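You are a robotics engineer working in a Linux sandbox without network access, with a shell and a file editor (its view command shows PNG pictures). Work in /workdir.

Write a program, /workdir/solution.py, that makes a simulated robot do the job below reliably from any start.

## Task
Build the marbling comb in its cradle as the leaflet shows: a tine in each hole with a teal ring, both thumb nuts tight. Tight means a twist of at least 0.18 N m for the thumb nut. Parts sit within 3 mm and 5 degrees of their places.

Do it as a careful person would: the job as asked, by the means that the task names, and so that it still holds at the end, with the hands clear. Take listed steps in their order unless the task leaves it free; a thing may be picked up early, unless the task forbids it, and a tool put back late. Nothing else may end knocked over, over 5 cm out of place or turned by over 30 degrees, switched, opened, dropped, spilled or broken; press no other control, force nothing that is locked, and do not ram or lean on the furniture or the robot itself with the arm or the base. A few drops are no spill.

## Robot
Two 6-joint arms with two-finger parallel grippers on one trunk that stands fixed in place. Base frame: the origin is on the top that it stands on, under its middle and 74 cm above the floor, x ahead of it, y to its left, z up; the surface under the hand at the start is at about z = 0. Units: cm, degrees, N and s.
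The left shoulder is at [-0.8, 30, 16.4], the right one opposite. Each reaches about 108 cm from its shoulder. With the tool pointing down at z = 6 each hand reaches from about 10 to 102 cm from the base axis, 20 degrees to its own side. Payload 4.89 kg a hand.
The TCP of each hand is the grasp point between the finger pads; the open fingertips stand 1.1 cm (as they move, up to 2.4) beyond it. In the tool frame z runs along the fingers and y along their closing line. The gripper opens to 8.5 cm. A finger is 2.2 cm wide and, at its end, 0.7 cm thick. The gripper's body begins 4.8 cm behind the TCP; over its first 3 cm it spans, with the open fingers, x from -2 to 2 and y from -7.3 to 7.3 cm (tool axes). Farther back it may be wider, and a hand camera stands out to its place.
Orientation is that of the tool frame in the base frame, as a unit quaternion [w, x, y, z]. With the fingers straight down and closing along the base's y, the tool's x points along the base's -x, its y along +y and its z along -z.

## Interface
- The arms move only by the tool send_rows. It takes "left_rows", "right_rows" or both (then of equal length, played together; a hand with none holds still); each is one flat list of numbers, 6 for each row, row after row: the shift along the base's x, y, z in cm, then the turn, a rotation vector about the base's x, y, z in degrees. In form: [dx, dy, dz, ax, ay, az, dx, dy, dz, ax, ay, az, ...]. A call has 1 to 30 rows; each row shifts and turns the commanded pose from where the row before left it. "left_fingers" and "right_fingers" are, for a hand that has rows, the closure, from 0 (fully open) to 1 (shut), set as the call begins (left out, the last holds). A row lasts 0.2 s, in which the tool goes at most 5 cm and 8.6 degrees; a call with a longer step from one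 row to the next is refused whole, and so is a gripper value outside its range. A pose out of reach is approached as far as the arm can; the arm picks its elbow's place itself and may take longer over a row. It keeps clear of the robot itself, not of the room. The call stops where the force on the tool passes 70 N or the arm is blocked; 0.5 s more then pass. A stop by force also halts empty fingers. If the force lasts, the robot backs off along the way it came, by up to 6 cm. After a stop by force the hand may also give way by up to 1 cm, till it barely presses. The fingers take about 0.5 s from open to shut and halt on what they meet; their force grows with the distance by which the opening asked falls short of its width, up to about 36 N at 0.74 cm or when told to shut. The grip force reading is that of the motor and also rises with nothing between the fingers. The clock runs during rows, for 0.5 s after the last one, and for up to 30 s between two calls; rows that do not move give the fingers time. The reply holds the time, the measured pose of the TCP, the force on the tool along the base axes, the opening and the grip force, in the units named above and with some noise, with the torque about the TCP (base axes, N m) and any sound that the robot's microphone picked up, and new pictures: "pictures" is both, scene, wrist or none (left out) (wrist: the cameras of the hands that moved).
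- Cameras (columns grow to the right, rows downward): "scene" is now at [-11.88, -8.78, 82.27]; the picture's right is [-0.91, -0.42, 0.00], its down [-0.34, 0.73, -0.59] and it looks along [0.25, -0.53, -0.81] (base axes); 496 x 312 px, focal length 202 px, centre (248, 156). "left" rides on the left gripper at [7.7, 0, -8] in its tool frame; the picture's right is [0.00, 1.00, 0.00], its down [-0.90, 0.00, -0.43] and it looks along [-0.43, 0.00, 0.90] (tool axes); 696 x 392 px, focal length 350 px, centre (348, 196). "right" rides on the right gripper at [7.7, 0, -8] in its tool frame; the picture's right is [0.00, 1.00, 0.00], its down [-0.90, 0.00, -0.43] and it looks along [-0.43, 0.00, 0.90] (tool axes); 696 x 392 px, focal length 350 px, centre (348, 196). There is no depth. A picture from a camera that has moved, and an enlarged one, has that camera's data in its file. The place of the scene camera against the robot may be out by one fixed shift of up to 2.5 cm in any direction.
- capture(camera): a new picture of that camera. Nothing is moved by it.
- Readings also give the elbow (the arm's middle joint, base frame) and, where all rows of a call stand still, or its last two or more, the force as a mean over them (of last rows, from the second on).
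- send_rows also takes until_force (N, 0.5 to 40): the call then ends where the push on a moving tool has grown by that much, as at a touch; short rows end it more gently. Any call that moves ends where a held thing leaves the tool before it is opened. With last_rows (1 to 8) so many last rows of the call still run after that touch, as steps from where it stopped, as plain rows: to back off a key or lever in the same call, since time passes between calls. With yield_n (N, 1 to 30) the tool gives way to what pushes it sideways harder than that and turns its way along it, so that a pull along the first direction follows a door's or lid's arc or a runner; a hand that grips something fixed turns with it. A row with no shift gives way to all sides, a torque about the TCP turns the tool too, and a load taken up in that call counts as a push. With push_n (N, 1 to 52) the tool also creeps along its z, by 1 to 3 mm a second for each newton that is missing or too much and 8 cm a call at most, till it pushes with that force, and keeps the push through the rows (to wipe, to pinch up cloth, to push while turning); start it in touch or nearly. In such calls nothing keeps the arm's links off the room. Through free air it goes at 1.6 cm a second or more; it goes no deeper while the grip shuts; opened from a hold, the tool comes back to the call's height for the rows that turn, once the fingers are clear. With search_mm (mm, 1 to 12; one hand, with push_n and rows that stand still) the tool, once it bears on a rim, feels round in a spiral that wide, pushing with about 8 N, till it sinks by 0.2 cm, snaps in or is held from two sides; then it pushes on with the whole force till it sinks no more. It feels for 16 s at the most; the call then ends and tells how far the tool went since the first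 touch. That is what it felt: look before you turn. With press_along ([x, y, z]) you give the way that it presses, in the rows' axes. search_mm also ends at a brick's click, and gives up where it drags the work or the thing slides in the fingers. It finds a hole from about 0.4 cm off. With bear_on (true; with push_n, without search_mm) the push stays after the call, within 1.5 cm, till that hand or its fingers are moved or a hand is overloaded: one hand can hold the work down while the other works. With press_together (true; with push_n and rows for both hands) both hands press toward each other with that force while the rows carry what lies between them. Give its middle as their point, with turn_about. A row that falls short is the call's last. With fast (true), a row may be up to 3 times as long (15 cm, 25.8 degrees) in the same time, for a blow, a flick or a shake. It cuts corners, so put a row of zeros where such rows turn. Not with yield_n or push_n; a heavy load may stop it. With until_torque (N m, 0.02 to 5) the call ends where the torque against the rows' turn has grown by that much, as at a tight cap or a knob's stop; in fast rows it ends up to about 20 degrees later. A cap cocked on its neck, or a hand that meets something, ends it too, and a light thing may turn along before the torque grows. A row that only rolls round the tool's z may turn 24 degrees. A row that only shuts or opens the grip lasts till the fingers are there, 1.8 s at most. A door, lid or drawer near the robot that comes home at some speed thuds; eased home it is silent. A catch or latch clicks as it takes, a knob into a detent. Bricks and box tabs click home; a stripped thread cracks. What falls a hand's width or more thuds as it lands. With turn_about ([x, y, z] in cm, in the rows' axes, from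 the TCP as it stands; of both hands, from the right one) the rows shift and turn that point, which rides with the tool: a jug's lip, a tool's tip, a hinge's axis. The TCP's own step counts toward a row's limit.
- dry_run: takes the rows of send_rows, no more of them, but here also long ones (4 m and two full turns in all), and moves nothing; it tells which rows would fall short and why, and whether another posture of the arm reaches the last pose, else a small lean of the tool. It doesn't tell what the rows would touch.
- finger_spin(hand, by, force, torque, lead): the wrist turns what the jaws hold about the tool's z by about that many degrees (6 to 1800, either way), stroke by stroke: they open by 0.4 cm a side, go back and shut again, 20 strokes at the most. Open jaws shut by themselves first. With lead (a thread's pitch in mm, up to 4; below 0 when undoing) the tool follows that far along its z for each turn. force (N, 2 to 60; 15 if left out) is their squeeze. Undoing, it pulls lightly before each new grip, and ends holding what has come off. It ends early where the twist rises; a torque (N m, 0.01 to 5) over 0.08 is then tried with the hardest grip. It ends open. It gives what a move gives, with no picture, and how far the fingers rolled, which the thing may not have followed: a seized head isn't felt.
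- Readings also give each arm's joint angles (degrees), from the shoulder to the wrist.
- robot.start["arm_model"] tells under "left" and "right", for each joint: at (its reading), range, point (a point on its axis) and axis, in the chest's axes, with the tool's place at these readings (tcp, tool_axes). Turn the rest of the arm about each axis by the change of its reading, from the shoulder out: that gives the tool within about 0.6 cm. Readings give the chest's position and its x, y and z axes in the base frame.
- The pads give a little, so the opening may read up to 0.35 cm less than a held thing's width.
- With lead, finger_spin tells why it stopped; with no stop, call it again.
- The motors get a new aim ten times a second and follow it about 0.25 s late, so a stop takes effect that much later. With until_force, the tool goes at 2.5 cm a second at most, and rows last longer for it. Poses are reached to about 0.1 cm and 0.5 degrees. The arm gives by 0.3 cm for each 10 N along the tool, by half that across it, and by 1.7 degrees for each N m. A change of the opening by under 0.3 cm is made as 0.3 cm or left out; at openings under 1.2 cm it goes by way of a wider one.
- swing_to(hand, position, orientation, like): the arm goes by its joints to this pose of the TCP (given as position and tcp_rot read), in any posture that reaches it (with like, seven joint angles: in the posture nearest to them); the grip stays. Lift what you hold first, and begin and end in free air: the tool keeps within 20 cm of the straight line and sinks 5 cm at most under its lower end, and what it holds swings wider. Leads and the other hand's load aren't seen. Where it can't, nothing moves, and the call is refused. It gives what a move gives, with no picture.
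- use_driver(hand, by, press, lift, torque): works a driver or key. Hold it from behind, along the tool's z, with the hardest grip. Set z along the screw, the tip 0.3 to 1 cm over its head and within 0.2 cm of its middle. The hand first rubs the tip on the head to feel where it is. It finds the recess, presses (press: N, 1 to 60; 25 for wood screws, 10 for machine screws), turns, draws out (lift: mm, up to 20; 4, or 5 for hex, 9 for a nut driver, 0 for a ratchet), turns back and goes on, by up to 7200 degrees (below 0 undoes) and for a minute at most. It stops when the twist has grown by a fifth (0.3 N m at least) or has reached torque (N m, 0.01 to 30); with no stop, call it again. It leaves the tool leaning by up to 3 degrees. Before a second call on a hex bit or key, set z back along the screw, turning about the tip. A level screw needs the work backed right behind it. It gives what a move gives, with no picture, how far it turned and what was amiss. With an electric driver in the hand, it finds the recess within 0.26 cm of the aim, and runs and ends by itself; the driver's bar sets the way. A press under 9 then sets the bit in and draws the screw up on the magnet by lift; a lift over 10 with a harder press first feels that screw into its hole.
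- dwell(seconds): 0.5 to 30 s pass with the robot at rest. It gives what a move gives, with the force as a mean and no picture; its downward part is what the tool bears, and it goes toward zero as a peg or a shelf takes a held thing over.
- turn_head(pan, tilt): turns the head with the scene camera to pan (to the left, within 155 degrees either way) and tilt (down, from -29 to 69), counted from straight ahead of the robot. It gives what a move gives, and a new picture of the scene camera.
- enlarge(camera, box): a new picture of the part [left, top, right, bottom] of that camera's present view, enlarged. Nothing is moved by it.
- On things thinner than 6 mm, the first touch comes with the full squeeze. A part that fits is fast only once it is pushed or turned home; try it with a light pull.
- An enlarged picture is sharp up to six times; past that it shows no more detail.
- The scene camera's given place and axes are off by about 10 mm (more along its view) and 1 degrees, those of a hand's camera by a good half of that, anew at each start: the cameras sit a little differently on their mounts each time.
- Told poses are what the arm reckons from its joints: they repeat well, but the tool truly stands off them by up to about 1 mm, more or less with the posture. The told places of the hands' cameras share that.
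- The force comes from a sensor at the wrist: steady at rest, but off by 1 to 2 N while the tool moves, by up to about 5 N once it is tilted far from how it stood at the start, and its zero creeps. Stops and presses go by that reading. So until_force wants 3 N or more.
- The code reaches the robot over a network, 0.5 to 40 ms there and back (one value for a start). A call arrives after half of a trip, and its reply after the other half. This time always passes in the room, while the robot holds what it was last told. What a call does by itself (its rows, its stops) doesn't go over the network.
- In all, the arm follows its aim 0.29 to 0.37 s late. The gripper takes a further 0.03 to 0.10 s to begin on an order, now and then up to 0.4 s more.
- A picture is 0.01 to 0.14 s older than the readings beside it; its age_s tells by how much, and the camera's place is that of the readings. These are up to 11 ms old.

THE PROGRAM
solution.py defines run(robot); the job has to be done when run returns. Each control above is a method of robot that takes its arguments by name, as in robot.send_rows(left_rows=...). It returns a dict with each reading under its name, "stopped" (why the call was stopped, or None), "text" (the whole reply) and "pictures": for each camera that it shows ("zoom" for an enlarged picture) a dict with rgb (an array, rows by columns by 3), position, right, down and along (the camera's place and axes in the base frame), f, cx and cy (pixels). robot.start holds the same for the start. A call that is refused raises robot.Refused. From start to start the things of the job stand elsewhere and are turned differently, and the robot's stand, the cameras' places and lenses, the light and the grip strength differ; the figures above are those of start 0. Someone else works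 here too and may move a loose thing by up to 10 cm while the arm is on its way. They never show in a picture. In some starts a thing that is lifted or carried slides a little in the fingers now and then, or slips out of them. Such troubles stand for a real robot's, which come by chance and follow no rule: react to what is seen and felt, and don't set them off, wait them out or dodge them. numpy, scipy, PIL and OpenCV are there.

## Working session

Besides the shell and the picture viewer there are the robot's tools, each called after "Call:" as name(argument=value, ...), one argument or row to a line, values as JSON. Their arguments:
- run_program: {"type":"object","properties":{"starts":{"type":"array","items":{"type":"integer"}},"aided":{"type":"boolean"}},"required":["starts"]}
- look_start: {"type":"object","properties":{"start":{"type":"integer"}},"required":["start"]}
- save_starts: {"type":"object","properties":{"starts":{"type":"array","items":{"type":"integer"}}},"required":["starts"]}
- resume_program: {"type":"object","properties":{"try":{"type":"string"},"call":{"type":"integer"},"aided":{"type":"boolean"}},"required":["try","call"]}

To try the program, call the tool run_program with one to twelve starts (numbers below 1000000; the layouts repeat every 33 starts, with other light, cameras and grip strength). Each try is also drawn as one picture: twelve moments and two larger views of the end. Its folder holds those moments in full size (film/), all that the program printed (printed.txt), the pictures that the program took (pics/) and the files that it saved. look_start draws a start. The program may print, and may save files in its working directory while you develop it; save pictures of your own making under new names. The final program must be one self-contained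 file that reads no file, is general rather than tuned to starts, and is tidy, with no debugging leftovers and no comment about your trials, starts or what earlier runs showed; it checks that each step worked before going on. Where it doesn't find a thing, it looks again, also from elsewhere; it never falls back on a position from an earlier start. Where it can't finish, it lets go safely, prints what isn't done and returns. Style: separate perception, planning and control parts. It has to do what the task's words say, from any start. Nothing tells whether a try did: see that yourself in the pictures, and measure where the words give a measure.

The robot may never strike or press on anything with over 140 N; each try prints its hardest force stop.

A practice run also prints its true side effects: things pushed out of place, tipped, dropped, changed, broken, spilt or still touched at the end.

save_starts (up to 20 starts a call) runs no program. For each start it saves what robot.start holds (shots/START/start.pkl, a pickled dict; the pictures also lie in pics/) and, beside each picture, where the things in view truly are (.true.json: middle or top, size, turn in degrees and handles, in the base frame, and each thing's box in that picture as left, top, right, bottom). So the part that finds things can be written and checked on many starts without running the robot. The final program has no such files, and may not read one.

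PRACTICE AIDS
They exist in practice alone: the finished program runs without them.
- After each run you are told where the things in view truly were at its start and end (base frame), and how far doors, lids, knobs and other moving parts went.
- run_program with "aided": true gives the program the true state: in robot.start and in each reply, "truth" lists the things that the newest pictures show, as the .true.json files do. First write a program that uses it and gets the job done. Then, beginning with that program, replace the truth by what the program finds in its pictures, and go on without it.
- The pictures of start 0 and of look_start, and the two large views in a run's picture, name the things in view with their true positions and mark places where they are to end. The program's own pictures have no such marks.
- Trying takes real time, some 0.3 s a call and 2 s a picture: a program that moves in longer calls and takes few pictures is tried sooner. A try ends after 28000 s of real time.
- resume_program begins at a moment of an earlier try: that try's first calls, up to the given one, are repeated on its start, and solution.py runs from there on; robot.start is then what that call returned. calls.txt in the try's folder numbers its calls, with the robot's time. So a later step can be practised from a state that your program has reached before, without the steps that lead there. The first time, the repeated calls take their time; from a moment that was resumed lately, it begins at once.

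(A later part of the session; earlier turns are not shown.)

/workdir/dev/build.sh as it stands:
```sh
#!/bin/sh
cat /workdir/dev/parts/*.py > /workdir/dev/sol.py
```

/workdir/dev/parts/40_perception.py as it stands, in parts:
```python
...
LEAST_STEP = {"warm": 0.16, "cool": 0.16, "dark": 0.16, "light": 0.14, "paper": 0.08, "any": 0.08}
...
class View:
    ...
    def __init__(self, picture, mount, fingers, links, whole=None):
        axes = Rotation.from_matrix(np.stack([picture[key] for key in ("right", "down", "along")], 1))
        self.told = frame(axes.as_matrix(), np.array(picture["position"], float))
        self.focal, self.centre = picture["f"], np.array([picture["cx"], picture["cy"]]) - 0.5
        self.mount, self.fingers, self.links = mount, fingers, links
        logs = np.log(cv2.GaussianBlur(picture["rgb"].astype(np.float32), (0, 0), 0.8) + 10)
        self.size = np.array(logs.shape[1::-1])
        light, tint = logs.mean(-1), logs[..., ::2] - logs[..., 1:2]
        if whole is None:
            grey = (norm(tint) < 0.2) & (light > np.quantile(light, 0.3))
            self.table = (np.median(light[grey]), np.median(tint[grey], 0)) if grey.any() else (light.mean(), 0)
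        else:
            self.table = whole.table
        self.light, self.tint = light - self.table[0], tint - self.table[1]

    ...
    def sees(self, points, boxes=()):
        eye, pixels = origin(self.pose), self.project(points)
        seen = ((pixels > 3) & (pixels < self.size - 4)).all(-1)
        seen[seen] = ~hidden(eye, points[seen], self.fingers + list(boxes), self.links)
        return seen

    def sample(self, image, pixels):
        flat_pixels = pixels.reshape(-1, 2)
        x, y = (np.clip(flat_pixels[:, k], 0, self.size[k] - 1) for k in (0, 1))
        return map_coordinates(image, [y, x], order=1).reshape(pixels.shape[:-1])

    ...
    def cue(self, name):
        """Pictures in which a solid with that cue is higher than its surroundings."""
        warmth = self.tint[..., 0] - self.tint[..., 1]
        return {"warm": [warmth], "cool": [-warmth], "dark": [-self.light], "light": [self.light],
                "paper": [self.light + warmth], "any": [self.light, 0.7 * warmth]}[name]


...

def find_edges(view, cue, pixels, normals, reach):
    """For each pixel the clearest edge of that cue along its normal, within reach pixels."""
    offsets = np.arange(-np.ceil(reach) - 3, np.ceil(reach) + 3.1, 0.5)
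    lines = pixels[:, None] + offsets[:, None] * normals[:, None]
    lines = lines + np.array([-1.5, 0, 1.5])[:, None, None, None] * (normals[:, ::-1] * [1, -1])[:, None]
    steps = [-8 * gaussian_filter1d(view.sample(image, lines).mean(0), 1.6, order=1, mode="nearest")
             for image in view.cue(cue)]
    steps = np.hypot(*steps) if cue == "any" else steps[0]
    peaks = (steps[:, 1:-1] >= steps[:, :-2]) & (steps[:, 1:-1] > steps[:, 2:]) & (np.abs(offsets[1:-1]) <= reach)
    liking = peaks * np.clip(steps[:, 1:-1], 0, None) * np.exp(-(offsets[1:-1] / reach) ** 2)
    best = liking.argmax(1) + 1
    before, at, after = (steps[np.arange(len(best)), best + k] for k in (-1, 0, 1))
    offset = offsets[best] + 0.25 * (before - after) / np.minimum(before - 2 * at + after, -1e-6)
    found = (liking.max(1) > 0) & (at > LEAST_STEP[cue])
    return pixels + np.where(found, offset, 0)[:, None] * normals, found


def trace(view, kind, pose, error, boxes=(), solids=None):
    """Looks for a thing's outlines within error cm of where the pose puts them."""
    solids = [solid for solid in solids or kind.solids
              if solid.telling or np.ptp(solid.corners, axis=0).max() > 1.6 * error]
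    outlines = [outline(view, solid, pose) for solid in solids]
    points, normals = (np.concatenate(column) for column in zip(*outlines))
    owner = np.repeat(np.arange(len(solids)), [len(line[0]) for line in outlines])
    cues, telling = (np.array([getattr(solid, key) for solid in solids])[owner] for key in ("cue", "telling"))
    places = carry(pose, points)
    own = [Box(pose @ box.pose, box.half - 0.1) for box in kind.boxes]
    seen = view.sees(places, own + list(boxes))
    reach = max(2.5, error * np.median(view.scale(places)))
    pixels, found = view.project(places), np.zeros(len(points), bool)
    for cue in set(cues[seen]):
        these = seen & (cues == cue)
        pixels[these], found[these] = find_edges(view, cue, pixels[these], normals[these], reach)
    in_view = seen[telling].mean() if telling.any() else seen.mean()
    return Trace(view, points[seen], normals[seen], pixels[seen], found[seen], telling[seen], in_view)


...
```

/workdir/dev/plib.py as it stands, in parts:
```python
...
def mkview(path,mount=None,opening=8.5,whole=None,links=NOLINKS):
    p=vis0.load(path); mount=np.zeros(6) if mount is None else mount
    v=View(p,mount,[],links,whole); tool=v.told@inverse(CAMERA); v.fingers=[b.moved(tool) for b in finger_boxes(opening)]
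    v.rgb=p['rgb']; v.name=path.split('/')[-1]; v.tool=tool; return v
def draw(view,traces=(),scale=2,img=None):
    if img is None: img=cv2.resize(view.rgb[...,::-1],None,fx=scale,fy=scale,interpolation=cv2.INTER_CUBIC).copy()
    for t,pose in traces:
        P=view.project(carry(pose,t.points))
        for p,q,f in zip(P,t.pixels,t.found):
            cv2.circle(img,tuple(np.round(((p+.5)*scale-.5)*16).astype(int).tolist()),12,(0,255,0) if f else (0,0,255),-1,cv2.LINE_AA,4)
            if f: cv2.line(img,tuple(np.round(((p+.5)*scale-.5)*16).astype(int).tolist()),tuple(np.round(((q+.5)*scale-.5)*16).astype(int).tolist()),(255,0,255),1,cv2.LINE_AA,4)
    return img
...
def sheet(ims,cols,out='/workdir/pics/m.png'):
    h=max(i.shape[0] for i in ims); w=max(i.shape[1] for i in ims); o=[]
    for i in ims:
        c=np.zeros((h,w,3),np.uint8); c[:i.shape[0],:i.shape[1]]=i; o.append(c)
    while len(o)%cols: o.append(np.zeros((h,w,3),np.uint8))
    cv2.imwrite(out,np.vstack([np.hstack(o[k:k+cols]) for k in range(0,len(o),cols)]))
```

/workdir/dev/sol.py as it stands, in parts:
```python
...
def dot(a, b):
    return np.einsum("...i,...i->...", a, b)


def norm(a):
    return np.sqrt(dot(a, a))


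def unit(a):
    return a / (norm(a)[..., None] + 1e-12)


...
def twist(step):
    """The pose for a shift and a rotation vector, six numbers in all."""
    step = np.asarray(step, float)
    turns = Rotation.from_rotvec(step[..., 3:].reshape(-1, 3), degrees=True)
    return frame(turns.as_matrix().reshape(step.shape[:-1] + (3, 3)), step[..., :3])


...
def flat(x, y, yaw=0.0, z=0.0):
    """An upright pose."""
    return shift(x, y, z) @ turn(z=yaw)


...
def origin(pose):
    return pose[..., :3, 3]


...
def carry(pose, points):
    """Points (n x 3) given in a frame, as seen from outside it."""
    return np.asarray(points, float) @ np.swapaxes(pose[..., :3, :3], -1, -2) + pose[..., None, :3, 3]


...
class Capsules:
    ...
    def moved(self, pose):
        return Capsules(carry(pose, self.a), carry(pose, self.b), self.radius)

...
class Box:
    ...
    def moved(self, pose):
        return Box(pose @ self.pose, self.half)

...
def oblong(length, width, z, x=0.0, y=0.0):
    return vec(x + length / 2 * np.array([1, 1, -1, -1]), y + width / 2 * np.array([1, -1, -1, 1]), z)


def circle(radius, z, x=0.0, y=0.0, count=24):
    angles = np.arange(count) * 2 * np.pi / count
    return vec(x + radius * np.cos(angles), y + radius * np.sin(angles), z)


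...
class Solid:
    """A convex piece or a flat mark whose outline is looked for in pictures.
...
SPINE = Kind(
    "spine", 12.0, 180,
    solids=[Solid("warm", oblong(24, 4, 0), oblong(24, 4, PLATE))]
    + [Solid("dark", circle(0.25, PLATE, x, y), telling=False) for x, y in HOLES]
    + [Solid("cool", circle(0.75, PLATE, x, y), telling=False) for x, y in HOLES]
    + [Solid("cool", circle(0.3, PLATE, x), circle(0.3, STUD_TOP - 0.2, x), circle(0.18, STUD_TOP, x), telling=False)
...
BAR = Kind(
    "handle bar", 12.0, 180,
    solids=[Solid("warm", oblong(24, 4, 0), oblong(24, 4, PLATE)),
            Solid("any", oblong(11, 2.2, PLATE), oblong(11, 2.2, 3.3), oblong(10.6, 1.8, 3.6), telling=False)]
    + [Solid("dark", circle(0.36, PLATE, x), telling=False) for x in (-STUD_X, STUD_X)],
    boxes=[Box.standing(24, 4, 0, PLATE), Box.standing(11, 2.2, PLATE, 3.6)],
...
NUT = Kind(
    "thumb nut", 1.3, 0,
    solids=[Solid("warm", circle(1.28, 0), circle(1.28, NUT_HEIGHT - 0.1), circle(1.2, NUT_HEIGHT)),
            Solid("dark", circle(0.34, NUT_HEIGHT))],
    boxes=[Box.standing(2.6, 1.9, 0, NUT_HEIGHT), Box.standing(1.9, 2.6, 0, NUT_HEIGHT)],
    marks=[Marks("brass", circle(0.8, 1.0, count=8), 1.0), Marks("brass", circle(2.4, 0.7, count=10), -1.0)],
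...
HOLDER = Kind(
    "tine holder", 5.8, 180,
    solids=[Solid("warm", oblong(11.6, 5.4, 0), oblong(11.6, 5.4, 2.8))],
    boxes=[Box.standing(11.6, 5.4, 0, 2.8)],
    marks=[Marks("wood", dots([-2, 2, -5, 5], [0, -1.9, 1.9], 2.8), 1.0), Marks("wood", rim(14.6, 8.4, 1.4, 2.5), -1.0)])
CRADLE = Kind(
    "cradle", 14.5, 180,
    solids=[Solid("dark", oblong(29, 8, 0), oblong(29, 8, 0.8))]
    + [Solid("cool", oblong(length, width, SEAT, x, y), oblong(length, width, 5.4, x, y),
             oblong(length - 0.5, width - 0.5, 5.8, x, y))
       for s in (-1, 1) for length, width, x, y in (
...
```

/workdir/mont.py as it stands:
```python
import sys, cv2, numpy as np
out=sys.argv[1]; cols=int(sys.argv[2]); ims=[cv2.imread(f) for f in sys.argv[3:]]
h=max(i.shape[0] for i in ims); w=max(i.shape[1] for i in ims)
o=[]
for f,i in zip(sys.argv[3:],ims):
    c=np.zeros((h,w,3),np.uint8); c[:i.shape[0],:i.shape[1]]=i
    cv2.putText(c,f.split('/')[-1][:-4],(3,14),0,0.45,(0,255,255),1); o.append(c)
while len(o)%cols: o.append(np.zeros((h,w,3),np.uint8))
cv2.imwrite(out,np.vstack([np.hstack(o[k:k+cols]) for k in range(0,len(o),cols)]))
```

View /workdir/pics/m.png

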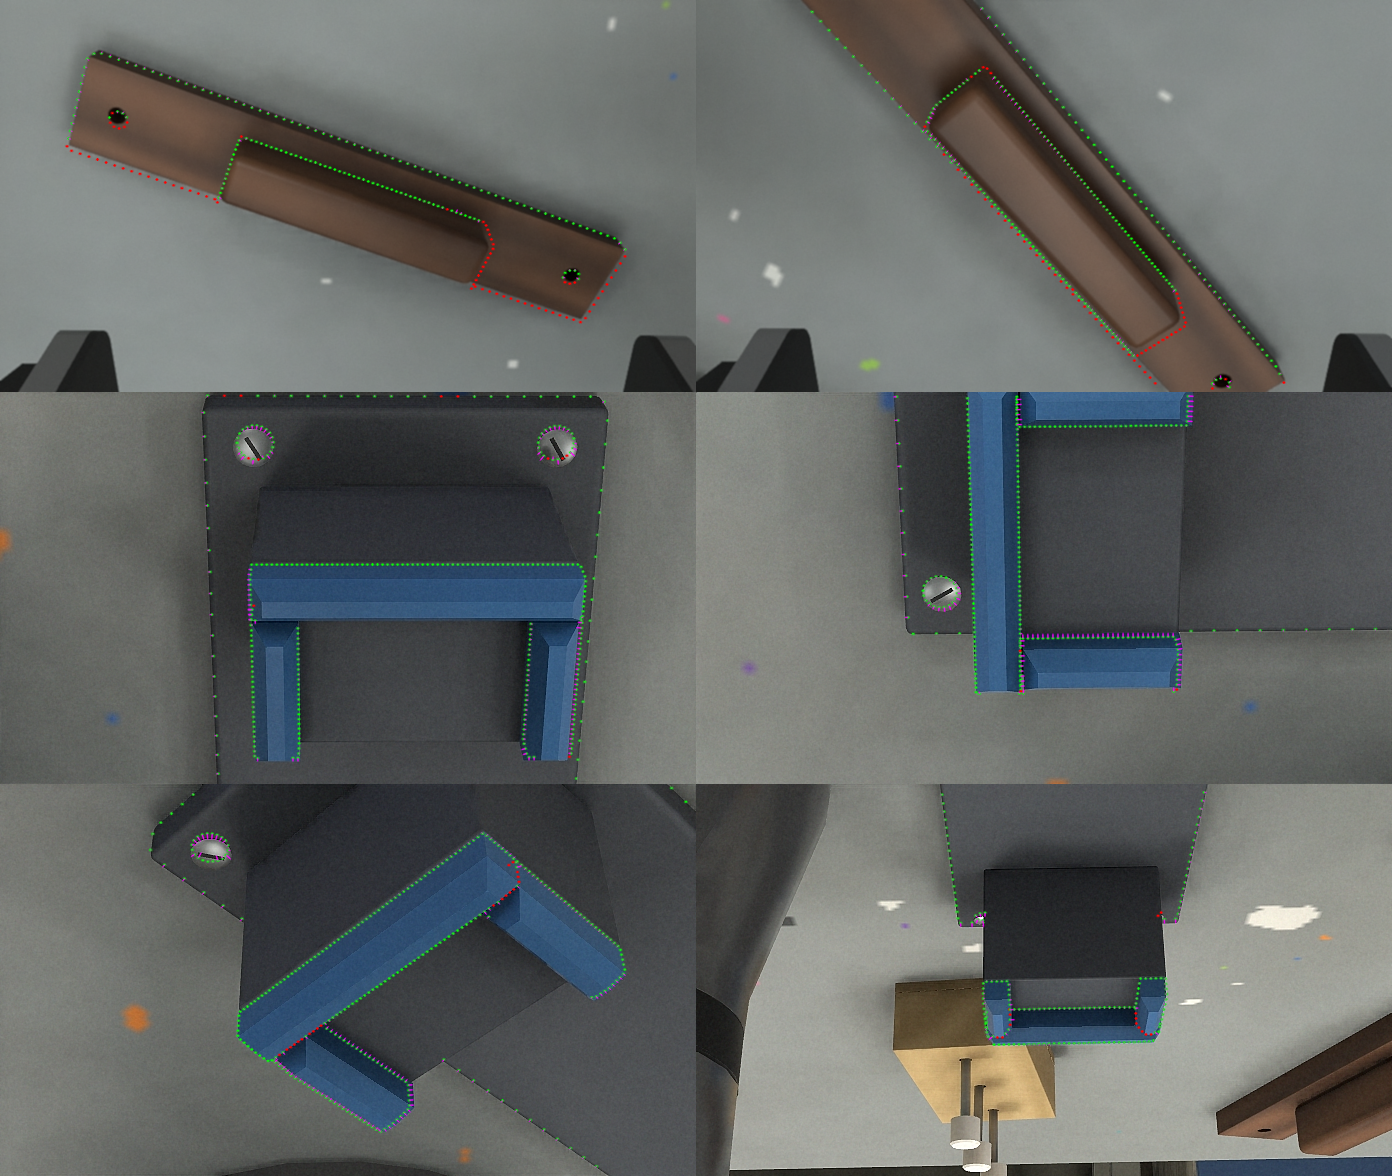

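```bash
cd /workdir/dev; python - <<'EOF'
import re
p='parts/40_perception.py'; s=open(p).read()
s=s.replace('''        logs = np.log(cv2.GaussianBlur(picture["rgb"].astype(np.float32), (0, 0), 0.8) + 10)
''','''        self.colours = cv2.GaussianBlur(picture["rgb"].astype(np.float32), (0, 0), 0.7)
        logs = np.log(self.colours + 10)
''')
old=s[s.index('def find_edges'):s.index('def trace(')]
new='''def find_edges(view, cue, pixels, normals, reach):
    """For each pixel the clearest edge of that cue along its normal, within reach pixels."""
    offsets = np.arange(-np.ceil(reach) - 4, np.ceil(reach) + 4.1, 0.5)
    lines = pixels[:, None] + offsets[:, None] * normals[:, None]
    lines = lines + np.array([-1.5, 0, 1.5])[:, None, None, None] * (normals[:, ::-1] * [1, -1])[:, None]

    def falls(images):
        return np.stack([-8 * gaussian_filter1d(view.sample(image, lines).mean(0), 1.6, order=1, mode="nearest")
                         for image in images], -1)

    def best_peak(curves, around, width):
        near = (offsets[1:-1] - around) / width
        peaks = (curves[:, 1:-1] >= curves[:, :-2]) & (curves[:, 1:-1] > curves[:, 2:]) & (np.abs(near) <= 1)
        liking = peaks * np.clip(curves[:, 1:-1], 0, None) * np.exp(-near ** 2)
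        best = liking.argmax(1) + 1
        before, at, after = (curves[np.arange(len(best)), best + k] for k in (-1, 0, 1))
        exact = offsets[best] + 0.25 * (before - after) / np.minimum(before - 2 * at + after, -1e-6)
        return exact, at * (liking.max(1) > 0)

    steps = falls(view.cue(cue))
    rough, step = best_peak(norm(steps) if cue == "any" else steps[..., 0], 0, reach)
    exact, contrast = best_peak(norm(falls(np.moveaxis(view.colours, -1, 0))), rough[:, None], 2.5)
    found = step > LEAST_STEP[cue]
    return pixels + (found * np.where(contrast > 0, exact, rough))[:, None] * normals, found


'''
s=s.replace(old,new); open(p,'w').write(s)
EOF
sh build.sh; cat > t3.py <<'EOF'
from plib import *
from scipy.optimize import least_squares
import glob,json
R='/workdir/runs/006_start22/pics/'; R5='/workdir/runs/005_start22/pics/'
D0=dict(sL=24,sW=4,sT=1.2,hr=.25,rr=.75,hp=3,hy=.9,stx=10.3,sr=.3,st=4.8,cL=29,cW=8,cT=.8,seat=4.8,gz=5.4,gt=5.8,ex=12.5,et=.8,ew=5.8,sx=10.7,sl=2.8,sy=2.5,stt=.8,ch=.5,scx=13.8,scy=3,scr=.36,scz=.85,
        bL=24,bW=4,bT=1.2,hL=11,hW=2.2,hz=3.3,hb=.4,bhr=.36,nr=1.28,nh=1.4,nhr=.34,oL=11.6,oW=5.4,oT=2.8)
def kinds(d):
    d=type('D',(),d); H=[(x*d.hp,y*d.hy) for x in np.arange(-2.5,3) for y in(-1,1)]
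    return dict(
     spine=[Solid("warm",oblong(d.sL,d.sW,0),oblong(d.sL,d.sW,d.sT))]+[Solid("dark",circle(d.hr,d.sT,x,y),telling=False) for x,y in H]+[Solid("cool",circle(d.rr,d.sT,x,y),telling=False) for x,y in H]+[Solid("cool",circle(d.sr,d.sT,x),circle(d.sr,d.st-.2,x),circle(.18,d.st,x),telling=False) for x in(-d.stx,d.stx)],
     cradle=[Solid("dark",oblong(d.cL,d.cW,0),oblong(d.cL,d.cW,d.cT))]+[Solid("cool",oblong(l,w,d.seat,x,y),oblong(l,w,d.gz,x,y),oblong(l-d.ch,w-d.ch,d.gt,x,y)) for s in(-1,1) for l,w,x,y in((d.et,d.ew,s*d.ex,0),(d.sl,d.stt,s*d.sx,-d.sy),(d.sl,d.stt,s*d.sx,d.sy))]+[Solid("light",circle(d.scr,d.scz,x,y),telling=False) for x in(-d.scx,d.scx) for y in(-d.scy,d.scy)],
     bar=[Solid("warm",oblong(d.bL,d.bW,0),oblong(d.bL,d.bW,d.bT)),Solid("any",oblong(d.hL,d.hW,d.bT),oblong(d.hL,d.hW,d.hz),oblong(d.hL-d.hb,d.hW-d.hb,3.6),telling=False)]+[Solid("dark",circle(d.bhr,d.bT,x),telling=False) for x in(-d.stx,d.stx)],
     nut=[Solid("warm",circle(d.nr,0),circle(d.nr,d.nh-.1),circle(d.nr-.08,d.nh)),Solid("dark",circle(d.nhr,d.nh))],
     holder=[Solid("warm",oblong(d.oL,d.oW,0),oblong(d.oL,d.oW,d.oT))])
K=dict(spine=SPINE,cradle=CRADLE,bar=BAR,nut=NUT,holder=HOLDER)
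things=[('spine',[33.75,-33.4,120.5]),('cradle',[20.5,-41.08,90]),('bar',[35.15,-75.05,68.6]),('nut',[33.6,-51.15,0]),('nut',[12.6,-9.15,0]),('holder',[32.5,-7.8,51]),('holder',[16.8,-69.6,96.5])]
M=dict(left=np.array([0.07,-0.18,-0.77,0.3,0.9,0.5]),right=np.zeros(6))
views=[]
for RR,lo,hi in((R,3,90),(R5,4,28)):
  for f in sorted(glob.glob(RR+'*.png')):
    n=int(f.split('/')[-1][:3]); c=f[:-4].split('_')[-1]
    if not lo<=n<=hi: continue
    if c=='scene': last=None; continue
    if c=='zoom':
        if last is None: continue
        v=mkview(f[:-4],last.mount,whole=last); v.side=last.side
        if abs(v.told-last.told).max()>.2: continue
    else: v=last=mkview(f[:-4],M[c]); v.side=c
    views.append(v)
print(len(views))
keys=list(D0); x=np.r_[M['left'],M['right'],np.ravel([t[1] for t in things]),[D0[k] for k in keys]]; x0=x.copy(); nt=len(things)
def unpack(x): return dict(left=x[:6],right=x[6:12]),[flat(*x[12+3*i:15+3*i]) for i in range(nt)],kinds(dict(zip(keys,x[12+3*nt:])))
def hull_dist(px,q):
    h=cv2.convexHull(px.astype(np.float32),returnPoints=False).ravel(); a=px[h]; b=np.roll(a,-1,0); n=unit((b-a)[:,::-1]*[1,-1]); n*=np.sign(dot(n,a-a.mean(0)))[:,None]
    return (q@n.T-dot(a,n)).max(1)
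for err in (.7,.4,.2,.12):
    m,P,S=unpack(x); obs=[]
    for v in views:
        v.mount=m[v.side]
        for i,(k,_) in enumerate(things):
            if norm(origin(P[i])-origin(v.pose))>45: continue
            others=[b.moved(P[j]) for j in range(nt) if j!=i for b in K[things[j][0]].boxes]
            for j,sd in enumerate(S[k]):
                if not(sd.telling or np.ptp(sd.corners,axis=0).max()>1.6*err): continue
                if not v.sees(carry(P[i],sd.corners)).any(): continue
                t=trace(v,K[k],P[i],err,others,[sd])
                if t.found.sum()>=4: obs.append((v,i,k,j,t.pixels[t.found]))
    def res(x):
        m,P,S=unpack(x); cams={id(v):v.told@twist(m[v.side]) for v in views}; out=[]
        for v,i,k,j,q in obs:
            c=cams[id(v)]; L=(carry(P[i],S[k][j].corners)-c[:3,3])@c[:3,:3]; px=L[:,:2]/L[:,2:]*v.focal+v.centre
            out.append(hull_dist(px,q)/(v.focal/350)**.8)
        pr=(x-x0)[12+3*nt:]*np.array([100 if k in('sL','sW','sT','hp','bL','bW','oL','oW','seat','nh') else 4 for k in keys])
        return np.r_[np.concatenate(out),pr,(x-x0)[:12+3*nt]*.01]
    r=least_squares(res,x,loss='cauchy',f_scale=max(.7,err*3),max_nfev=5,diff_step=None); x=r.x
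    print(err,len(obs),np.median(abs(r.fun)),x[:12])
print(x[12:12+3*nt].reshape(-1,3)); print({k:round(float(v),2) for k,v in zip(keys,x[12+3*nt:])})
EOF
time python t3.py
```

```text
50
0.7 313 0.4750840496769768 [ 0.073 -0.247 -0.595  0.271  0.907  0.47  -0.362  0.068 -0.24   0.019 -0.18  -0.056]
0.4 345 0.3653640229454772 [ 0.07  -0.235 -0.632  0.294  0.915  0.461 -0.28   0.046 -0.269  0.055 -0.143 -0.064]
0.2 507 0.368931792743114 [ 0.07  -0.235 -0.632  0.294  0.915  0.461 -0.28   0.046 -0.269  0.055 -0.143 -0.064]
0.12 506 0.3611018718987565 [ 0.07  -0.235 -0.632  0.294  0.915  0.461 -0.28   0.046 -0.269  0.055 -0.143 -0.064]
[[ 33.737 -33.352 120.528]
 [ 20.524 -41.026  90.   ]
 [ 35.083 -75.126  68.667]
 [ 33.623 -51.102  -0.   ]
 [ 12.577  -9.205  -0.   ]
 [ 32.529  -7.845  50.982]
 [ 16.911 -69.445  96.496]]
{'sL': 23.98, 'sW': 3.93, 'sT': 1.42, 'hr': 0.25, 'rr': 0.74, 'hp': 3.0, 'hy': 0.9, 'stx': 10.4, 'sr': 0.3, 'st': 4.79, 'cL': 28.95, 'cW': 7.97, 'cT': 0.92, 'seat': 4.76, 'gz': 5.33, 'gt': 5.79, 'ex': 12.45, 'et': 0.82, 'ew': 5.79, 'sx': 10.62, 'sl': 2.84, 'sy': 2.45, 'stt': 0.81, 'ch': 0.53, 'scx': 13.76, 'scy': 3.0, 'scr': 0.31, 'scz': 0.86, 'bL': 23.99, 'bW': 3.93, 'bT': 1.21, 'hL': 10.85, 'hW': 2.13, 'hz': 3.3, 'hb': 0.48, 'bhr': 0.33, 'nr': 1.3, 'nh': 1.34, 'nhr': 0.33, 'oL': 11.56, 'oW': 5.4, 'oT': 2.73}
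real	0m18.299s
user	0m19.057s
sys	0m0.602s
```

```bash
cd /workdir/dev; python - <<'EOF'
s=open('t3.py').read()
s=s.replace("100 if k in('sL','sW','sT','hp','bL','bW','oL','oW','seat','nh') else 4","100 if k in('sL','hp','bL','oL','seat') else 4")
s=s.replace("    r=least_squares(res,x,loss='cauchy',f_scale=max(.7,err*3),max_nfev=5,diff_step=None); x=r.x\n    print(err,len(obs),np.median(abs(r.fun)),x[:12])","""    for it in range(3):
        r=res(x); J=np.stack([(res(x+1e-3*e)-r)/1e-3 for e in np.eye(len(x))],1); w=1/(1+(r/max(.7,err*3))**2); w[-len(x):]=1
        x=x-np.linalg.solve((J.T*w)@J+1e-3*np.eye(len(x)),(J.T*w)@r)
    print(err,len(obs),np.median(abs(res(x))),x[:12])""")
s+='''
m,P,S=unpack(x); ims=[]
for v in views:
    if v.name in('014_zoom','016_zoom','020_zoom','022_zoom','027_zoom','028_zoom'):
        if v.side!='left': continue
        tr=[(trace(v,K[k],P[i],.1,[],S[k]),P[i]) for i,(k,_) in enumerate(things) if v.sees(carry(P[i],np.concatenate([s.corners for s in S[k]]))).any()]
        ims.append(draw(v,tr,1))
sheet(ims,2)
'''
open('t3.py','w').write(s)
EOF
time python t3.py
```

```text
50
0.7 313 0.3395559519469029 [ 0.064 -0.241 -0.64   0.276  0.929  0.461 -0.254  0.159 -0.263  0.267 -0.191 -0.649]
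0.4 347 0.26370525614564233 [ 0.071 -0.229 -0.651  0.288  0.915  0.467 -0.345  0.173 -0.265  0.312 -0.078 -0.586]
0.2 495 0.23461865313436775 [ 0.08  -0.209 -0.664  0.314  0.9    0.491 -0.361  0.182 -0.27   0.331 -0.049 -0.602]
0.12 498 0.2304105033871749 [ 0.08  -0.208 -0.666  0.317  0.898  0.492 -0.368  0.18  -0.274  0.33  -0.039 -0.593]
[[ 33.734 -33.349 120.517]
 [ 20.519 -41.026  89.969]
 [ 35.118 -75.147  69.43 ]
 [ 33.589 -51.535  -8.118]
 [ 12.121  -9.195  -8.   ]
 [ 32.57   -7.872  50.817]
 [ 16.832 -69.604  96.634]]
{'sL': 23.97, 'sW': 3.94, 'sT': 1.44, 'hr': 0.21, 'rr': 0.74, 'hp': 3.0, 'hy': 0.9, 'stx': 10.41, 'sr': 0.3, 'st': 4.75, 'cL': 28.94, 'cW': 7.96, 'cT': 0.96, 'seat': 4.8, 'gz': 5.37, 'gt': 5.85, 'ex': 12.45, 'et': 0.81, 'ew': 5.8, 'sx': 10.6, 'sl': 2.82, 'sy': 2.45, 'stt': 0.82, 'ch': 0.58, 'scx': 13.72, 'scy': 3.0, 'scr': 0.36, 'scz': 0.99, 'bL': 24.01, 'bW': 3.99, 'bT': 1.17, 'hL': 10.8, 'hW': 2.05, 'hz': 3.44, 'hb': 0.78, 'bhr': 0.36, 'nr': 1.36, 'nh': 1.03, 'nhr': 0.34, 'oL': 11.59, 'oW': 5.38, 'oT': 2.8}
real	0m25.479s
user	0m26.550s
sys	0m0.346s
```

View /workdir/pics/m.png

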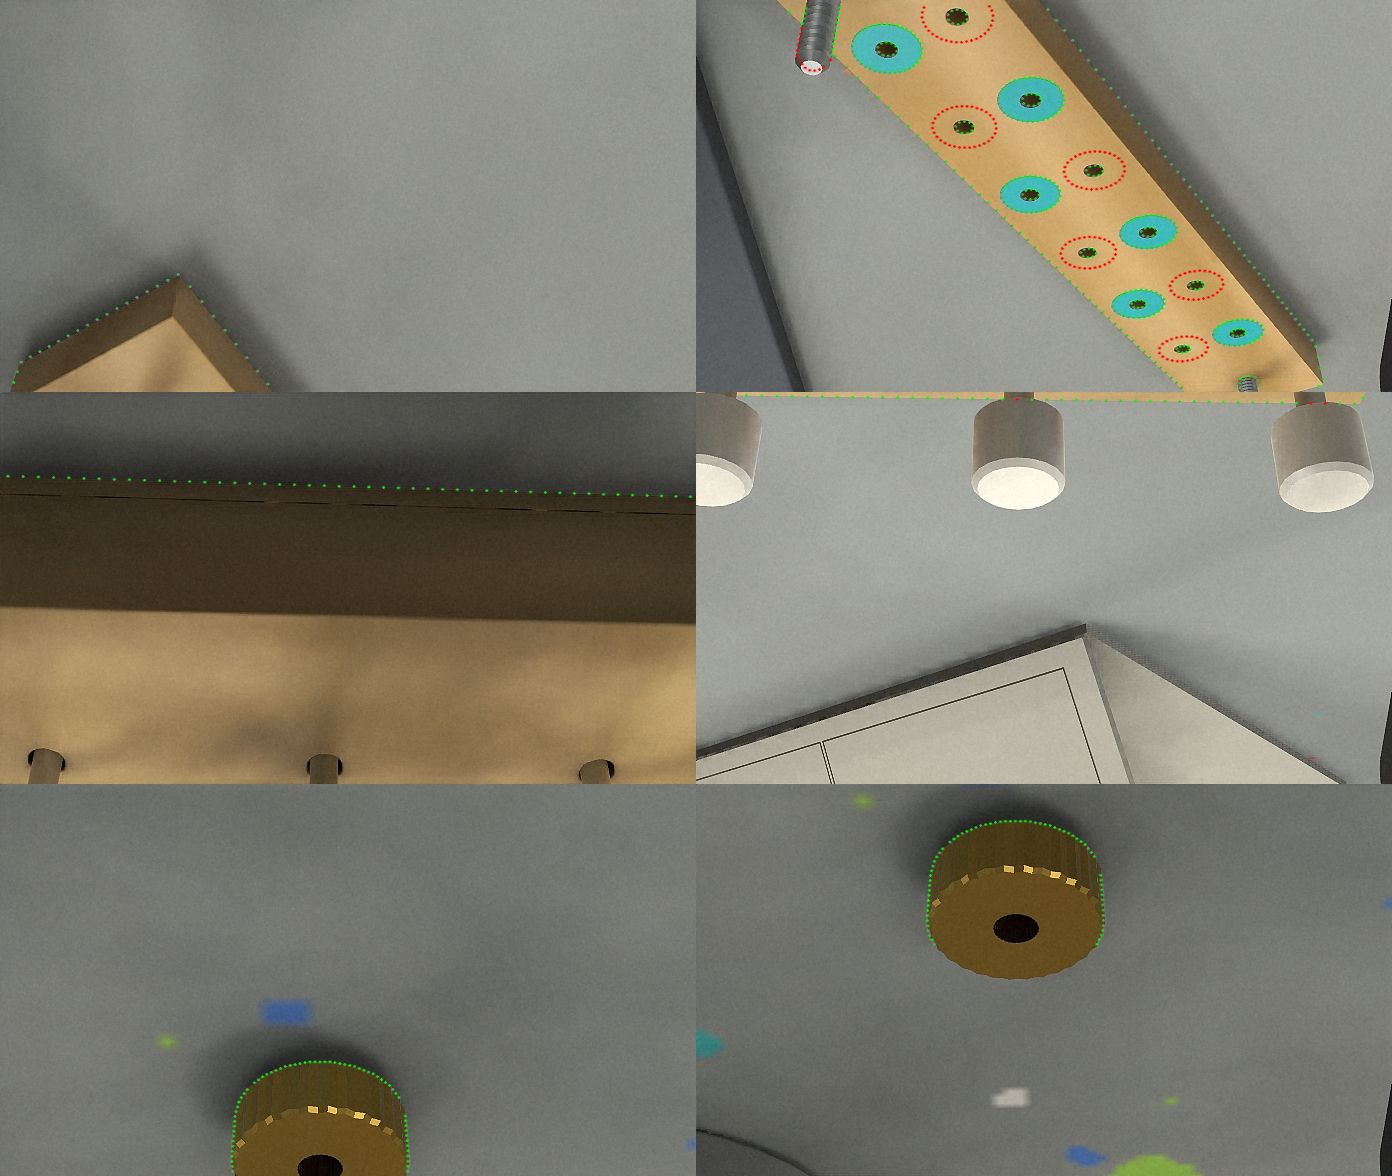

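```bash
cd /workdir; for r in 009 010 011; do echo == $r; grep -E "down|grip|peck|touch" runs/${r}_start22/printed.txt | cut -c1-170 | head -24; ls runs/${r}_start22/pics | grep png | tr '\n' ' '; done
```

```text
== 009
dict_keys(['stopped', 'text', 'time', 'left_position', 'left_tcp_rot', 'left_ft_force', 'left_ft_torque', 'left_opening', 'left_grip_force', 'left_joint angles', 'left_el
grip           t=  74.9 p=[32.58, -7.85, 12.01] F=[0.1, 0.1, 0.8] T=[-0.01, 0.0, 0.01] op=2.63 g=0.1 
grip           t=  80.7 p=[32.61, -7.91, 7.48] F=[0.3, 0.3, 0.7] T=[0.01, 0.1, 0.0] op=1.18 g=21.8 
down           t= 100.6 p=[21.41, -33.51, 12.43] F=[0.0, 0.1, 0.6] T=[0.0, -0.02, 0.02] op=1.18 g=21.8 
082_zoom.png 093_left.png 094_zoom.png 096_left.png 097_zoom.png 102_left.png 103_zoom.png 104_zoom.png 113_left.png 114_zoom.png 115_zoom.png 118_left.png 119_zoom.png 120_zoom.png == 010
down           t= 110.7 p=[19.59, -33.51, 11.9] F=[0.3, 0.1, 0.6] T=[-0.02, 0.03, 0.02] op=1.18 g=22.1 
down           t= 120.8 p=[19.76, -33.45, 11.92] F=[-2.0, -0.3, 1.2] T=[-0.06, 0.17, 0.0] op=1.18 g=21.7 
down           t= 128.9 p=[19.43, -33.43, 13.3] F=[0.2, 0.2, 1.1] T=[-0.07, 0.05, -0.01] op=1.18 g=21.6 stopped in row 6 (left hand): the force on the tool changed by as 
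down           t= 136.2 p=[19.63, -33.38, 13.29] F=[0.0, -0.3, 1.1] T=[0.02, 0.0, -0.01] op=1.18 g=21.6 stopped in row 5 (left hand): the force on the tool changed by as 
down           t= 145.8 p=[19.65, -33.6, 11.92] F=[0.1, 0.2, 0.5] T=[-0.02, 0.01, 0.01] op=1.18 g=21.8 
down           t= 153.6 p=[19.87, -33.52, 13.29] F=[0.3, 0.1, 1.0] T=[-0.03, 0.02, -0.01] op=1.18 g=21.5 stopped in row 5 (left hand): the force on the tool changed by as
down           t= 161.1 p=[19.65, -33.26, 13.3] F=[0.3, 0.1, 0.8] T=[-0.05, 0.04, 0.0] op=1.18 g=22.3 stopped in row 6 (left hand): the force on the tool changed by as mu
down           t= 170.8 p=[19.65, -33.76, 11.93] F=[0.4, 0.4, 0.7] T=[-0.03, 0.06, 0.01] op=1.18 g=21.9 
down           t= 178.8 p=[19.98, -33.55, 13.29] F=[-0.3, 0.1, 0.8] T=[-0.04, -0.06, 0.0] op=1.18 g=21.7 stopped in row 6 (left hand): the force on the tool changed by as
left_grip_force: 21.7
right_grip_force: 0.0
the left tool went since the first touch: [0.53, 0.01, -0.29]
down           t= 198.6 p=[20.45, -33.57, 12.99] F=[0.2, 0.3, 1.2] T=[-0.1, 0.01, -0.01] op=1.15 g=22.2 stopped in row 3 (left hand): the force on the tool changed by as 
grip           t= 200.8 p=[20.53, -33.53, 12.96] F=[0.1, 0.2, 0.2] T=[-0.03, 0.0, -0.02] op=2.26 g=0.1 
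122_zoom.png 197_left.png 198_zoom.png 201_left.png 202_zoom.png 205_left.png 206_zoom.png 209_left.png 210_zoom.png == 011
down           t= 104.3 p=[21.39, -33.51, 9.75] F=[-0.1, 0.5, 0.6] T=[-0.07, -0.01, 0.0] op=0.0 g=15.9 stopped in row 12 (left hand): the held thing left the tool; the co
grip           t= 106.6 p=[21.39, -33.51, 9.76] F=[-0.1, 0.0, 0.6] T=[-0.01, -0.01, 0.0] op=2.18 g=0.1 
grip           t= 112.0 p=[35.07, -4.82, 11.97] F=[-0.2, 0.2, 0.0] T=[-0.01, -0.03, 0.01] op=2.59 g=0.0 
grip           t= 117.7 p=[35.15, -4.79, 7.62] F=[0.0, 0.2, 1.2] T=[-0.02, 0.02, 0.01] op=1.18 g=21.7 
down           t= 129.1 p=[21.4, -43.58, 17.24] F=[0.0, 0.1, 0.4] T=[0.0, -0.01, 0.0] op=1.18 g=21.6 
down           t= 133.2 p=[21.37, -43.55, 13.43] F=[0.1, 0.0, 1.1] T=[-0.05, 0.02, 0.01] op=1.18 g=21.9 stopped in row 18 (left hand): the force on the tool changed by as
grip           t= 135.3 p=[21.36, -43.54, 13.42] F=[0.1, 0.5, 0.5] T=[-0.07, 0.01, 0.0] op=2.15 g=0.0 
grip           t= 140.7 p=[30.05, -10.92, 12.0] F=[0.0, -0.1, 0.2] T=[0.01, 0.0, 0.01] op=2.55 g=0.0 
grip           t= 146.4 p=[30.03, -10.88, 7.61] F=[0.2, 0.2, 0.7] T=[-0.02, 0.04, -0.01] op=1.18 g=21.4 
down           t= 157.1 p=[21.38, -42.49, 12.57] F=[-0.1, 0.1, 0.2] T=[0.0, -0.03, -0.01] op=1.18 g=21.9 
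down           t= 161.4 p=[21.42, -42.48, 8.64] F=[0.4, 0.4, 1.5] T=[-0.05, 0.03, 0.0] op=1.18 g=21.9 stopped in row 19 (left hand): the force on the tool changed by as m
grip           t= 163.5 p=[21.42, -42.48, 8.63] F=[0.2, -0.1, 0.9] T=[0.01, 0.03, 0.02] op=2.15 g=0.1 
grip           t= 175.5 p=[17.06, -17.46, 14.05] F=[0.5, 0.1, 0.3] T=[0.0, 0.06, 0.0] op=4.48 g=0.0 
grip           t= 181.8 p=[17.02, -17.45, 3.98] F=[0.1, 0.6, 1.1] T=[-0.05, 0.08, 0.0] op=2.18 g=21.9 
down           t= 199.1 p=[20.5, -41.02, 11.19] F=[0.2, 0.5, 1.5] T=[-0.06, 0.0, -0.01] op=2.18 g=22.0 stopped in row 28 (left hand): the force on the tool changed by as 
123_zoom.png 147_left.png 148_zoom.png 172_left.png 173_zoom.png 184_left.png 185_zoom.png 205_left.png 208_left.png 
```

```bash
cd /workdir; R=runs/009_start22/pics; Q=runs/010_start22/pics; python mont.py pics/m.png 3 $R/093_left.png $R/094_zoom.png $R/097_zoom.png $R/102_left.png $R/103_zoom.png $R/104_zoom.png $R/113_left.png $R/114_zoom.png $R/115_zoom.png $R/118_left.png $R/119_zoom.png $R/120_zoom.png; cat $R/103_zoom.json
```

```text
{"position": [37.32, -1.88, 24.13], "right": [0.7804, -0.6252, 0.0021], "down": [-0.5654, -0.7045, 0.4288], "along": [-0.2667, -0.3358, -0.9034], "f": 1402.1, "cx": 352.0, "cy": 80.0, "age_s": 0.022}
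```

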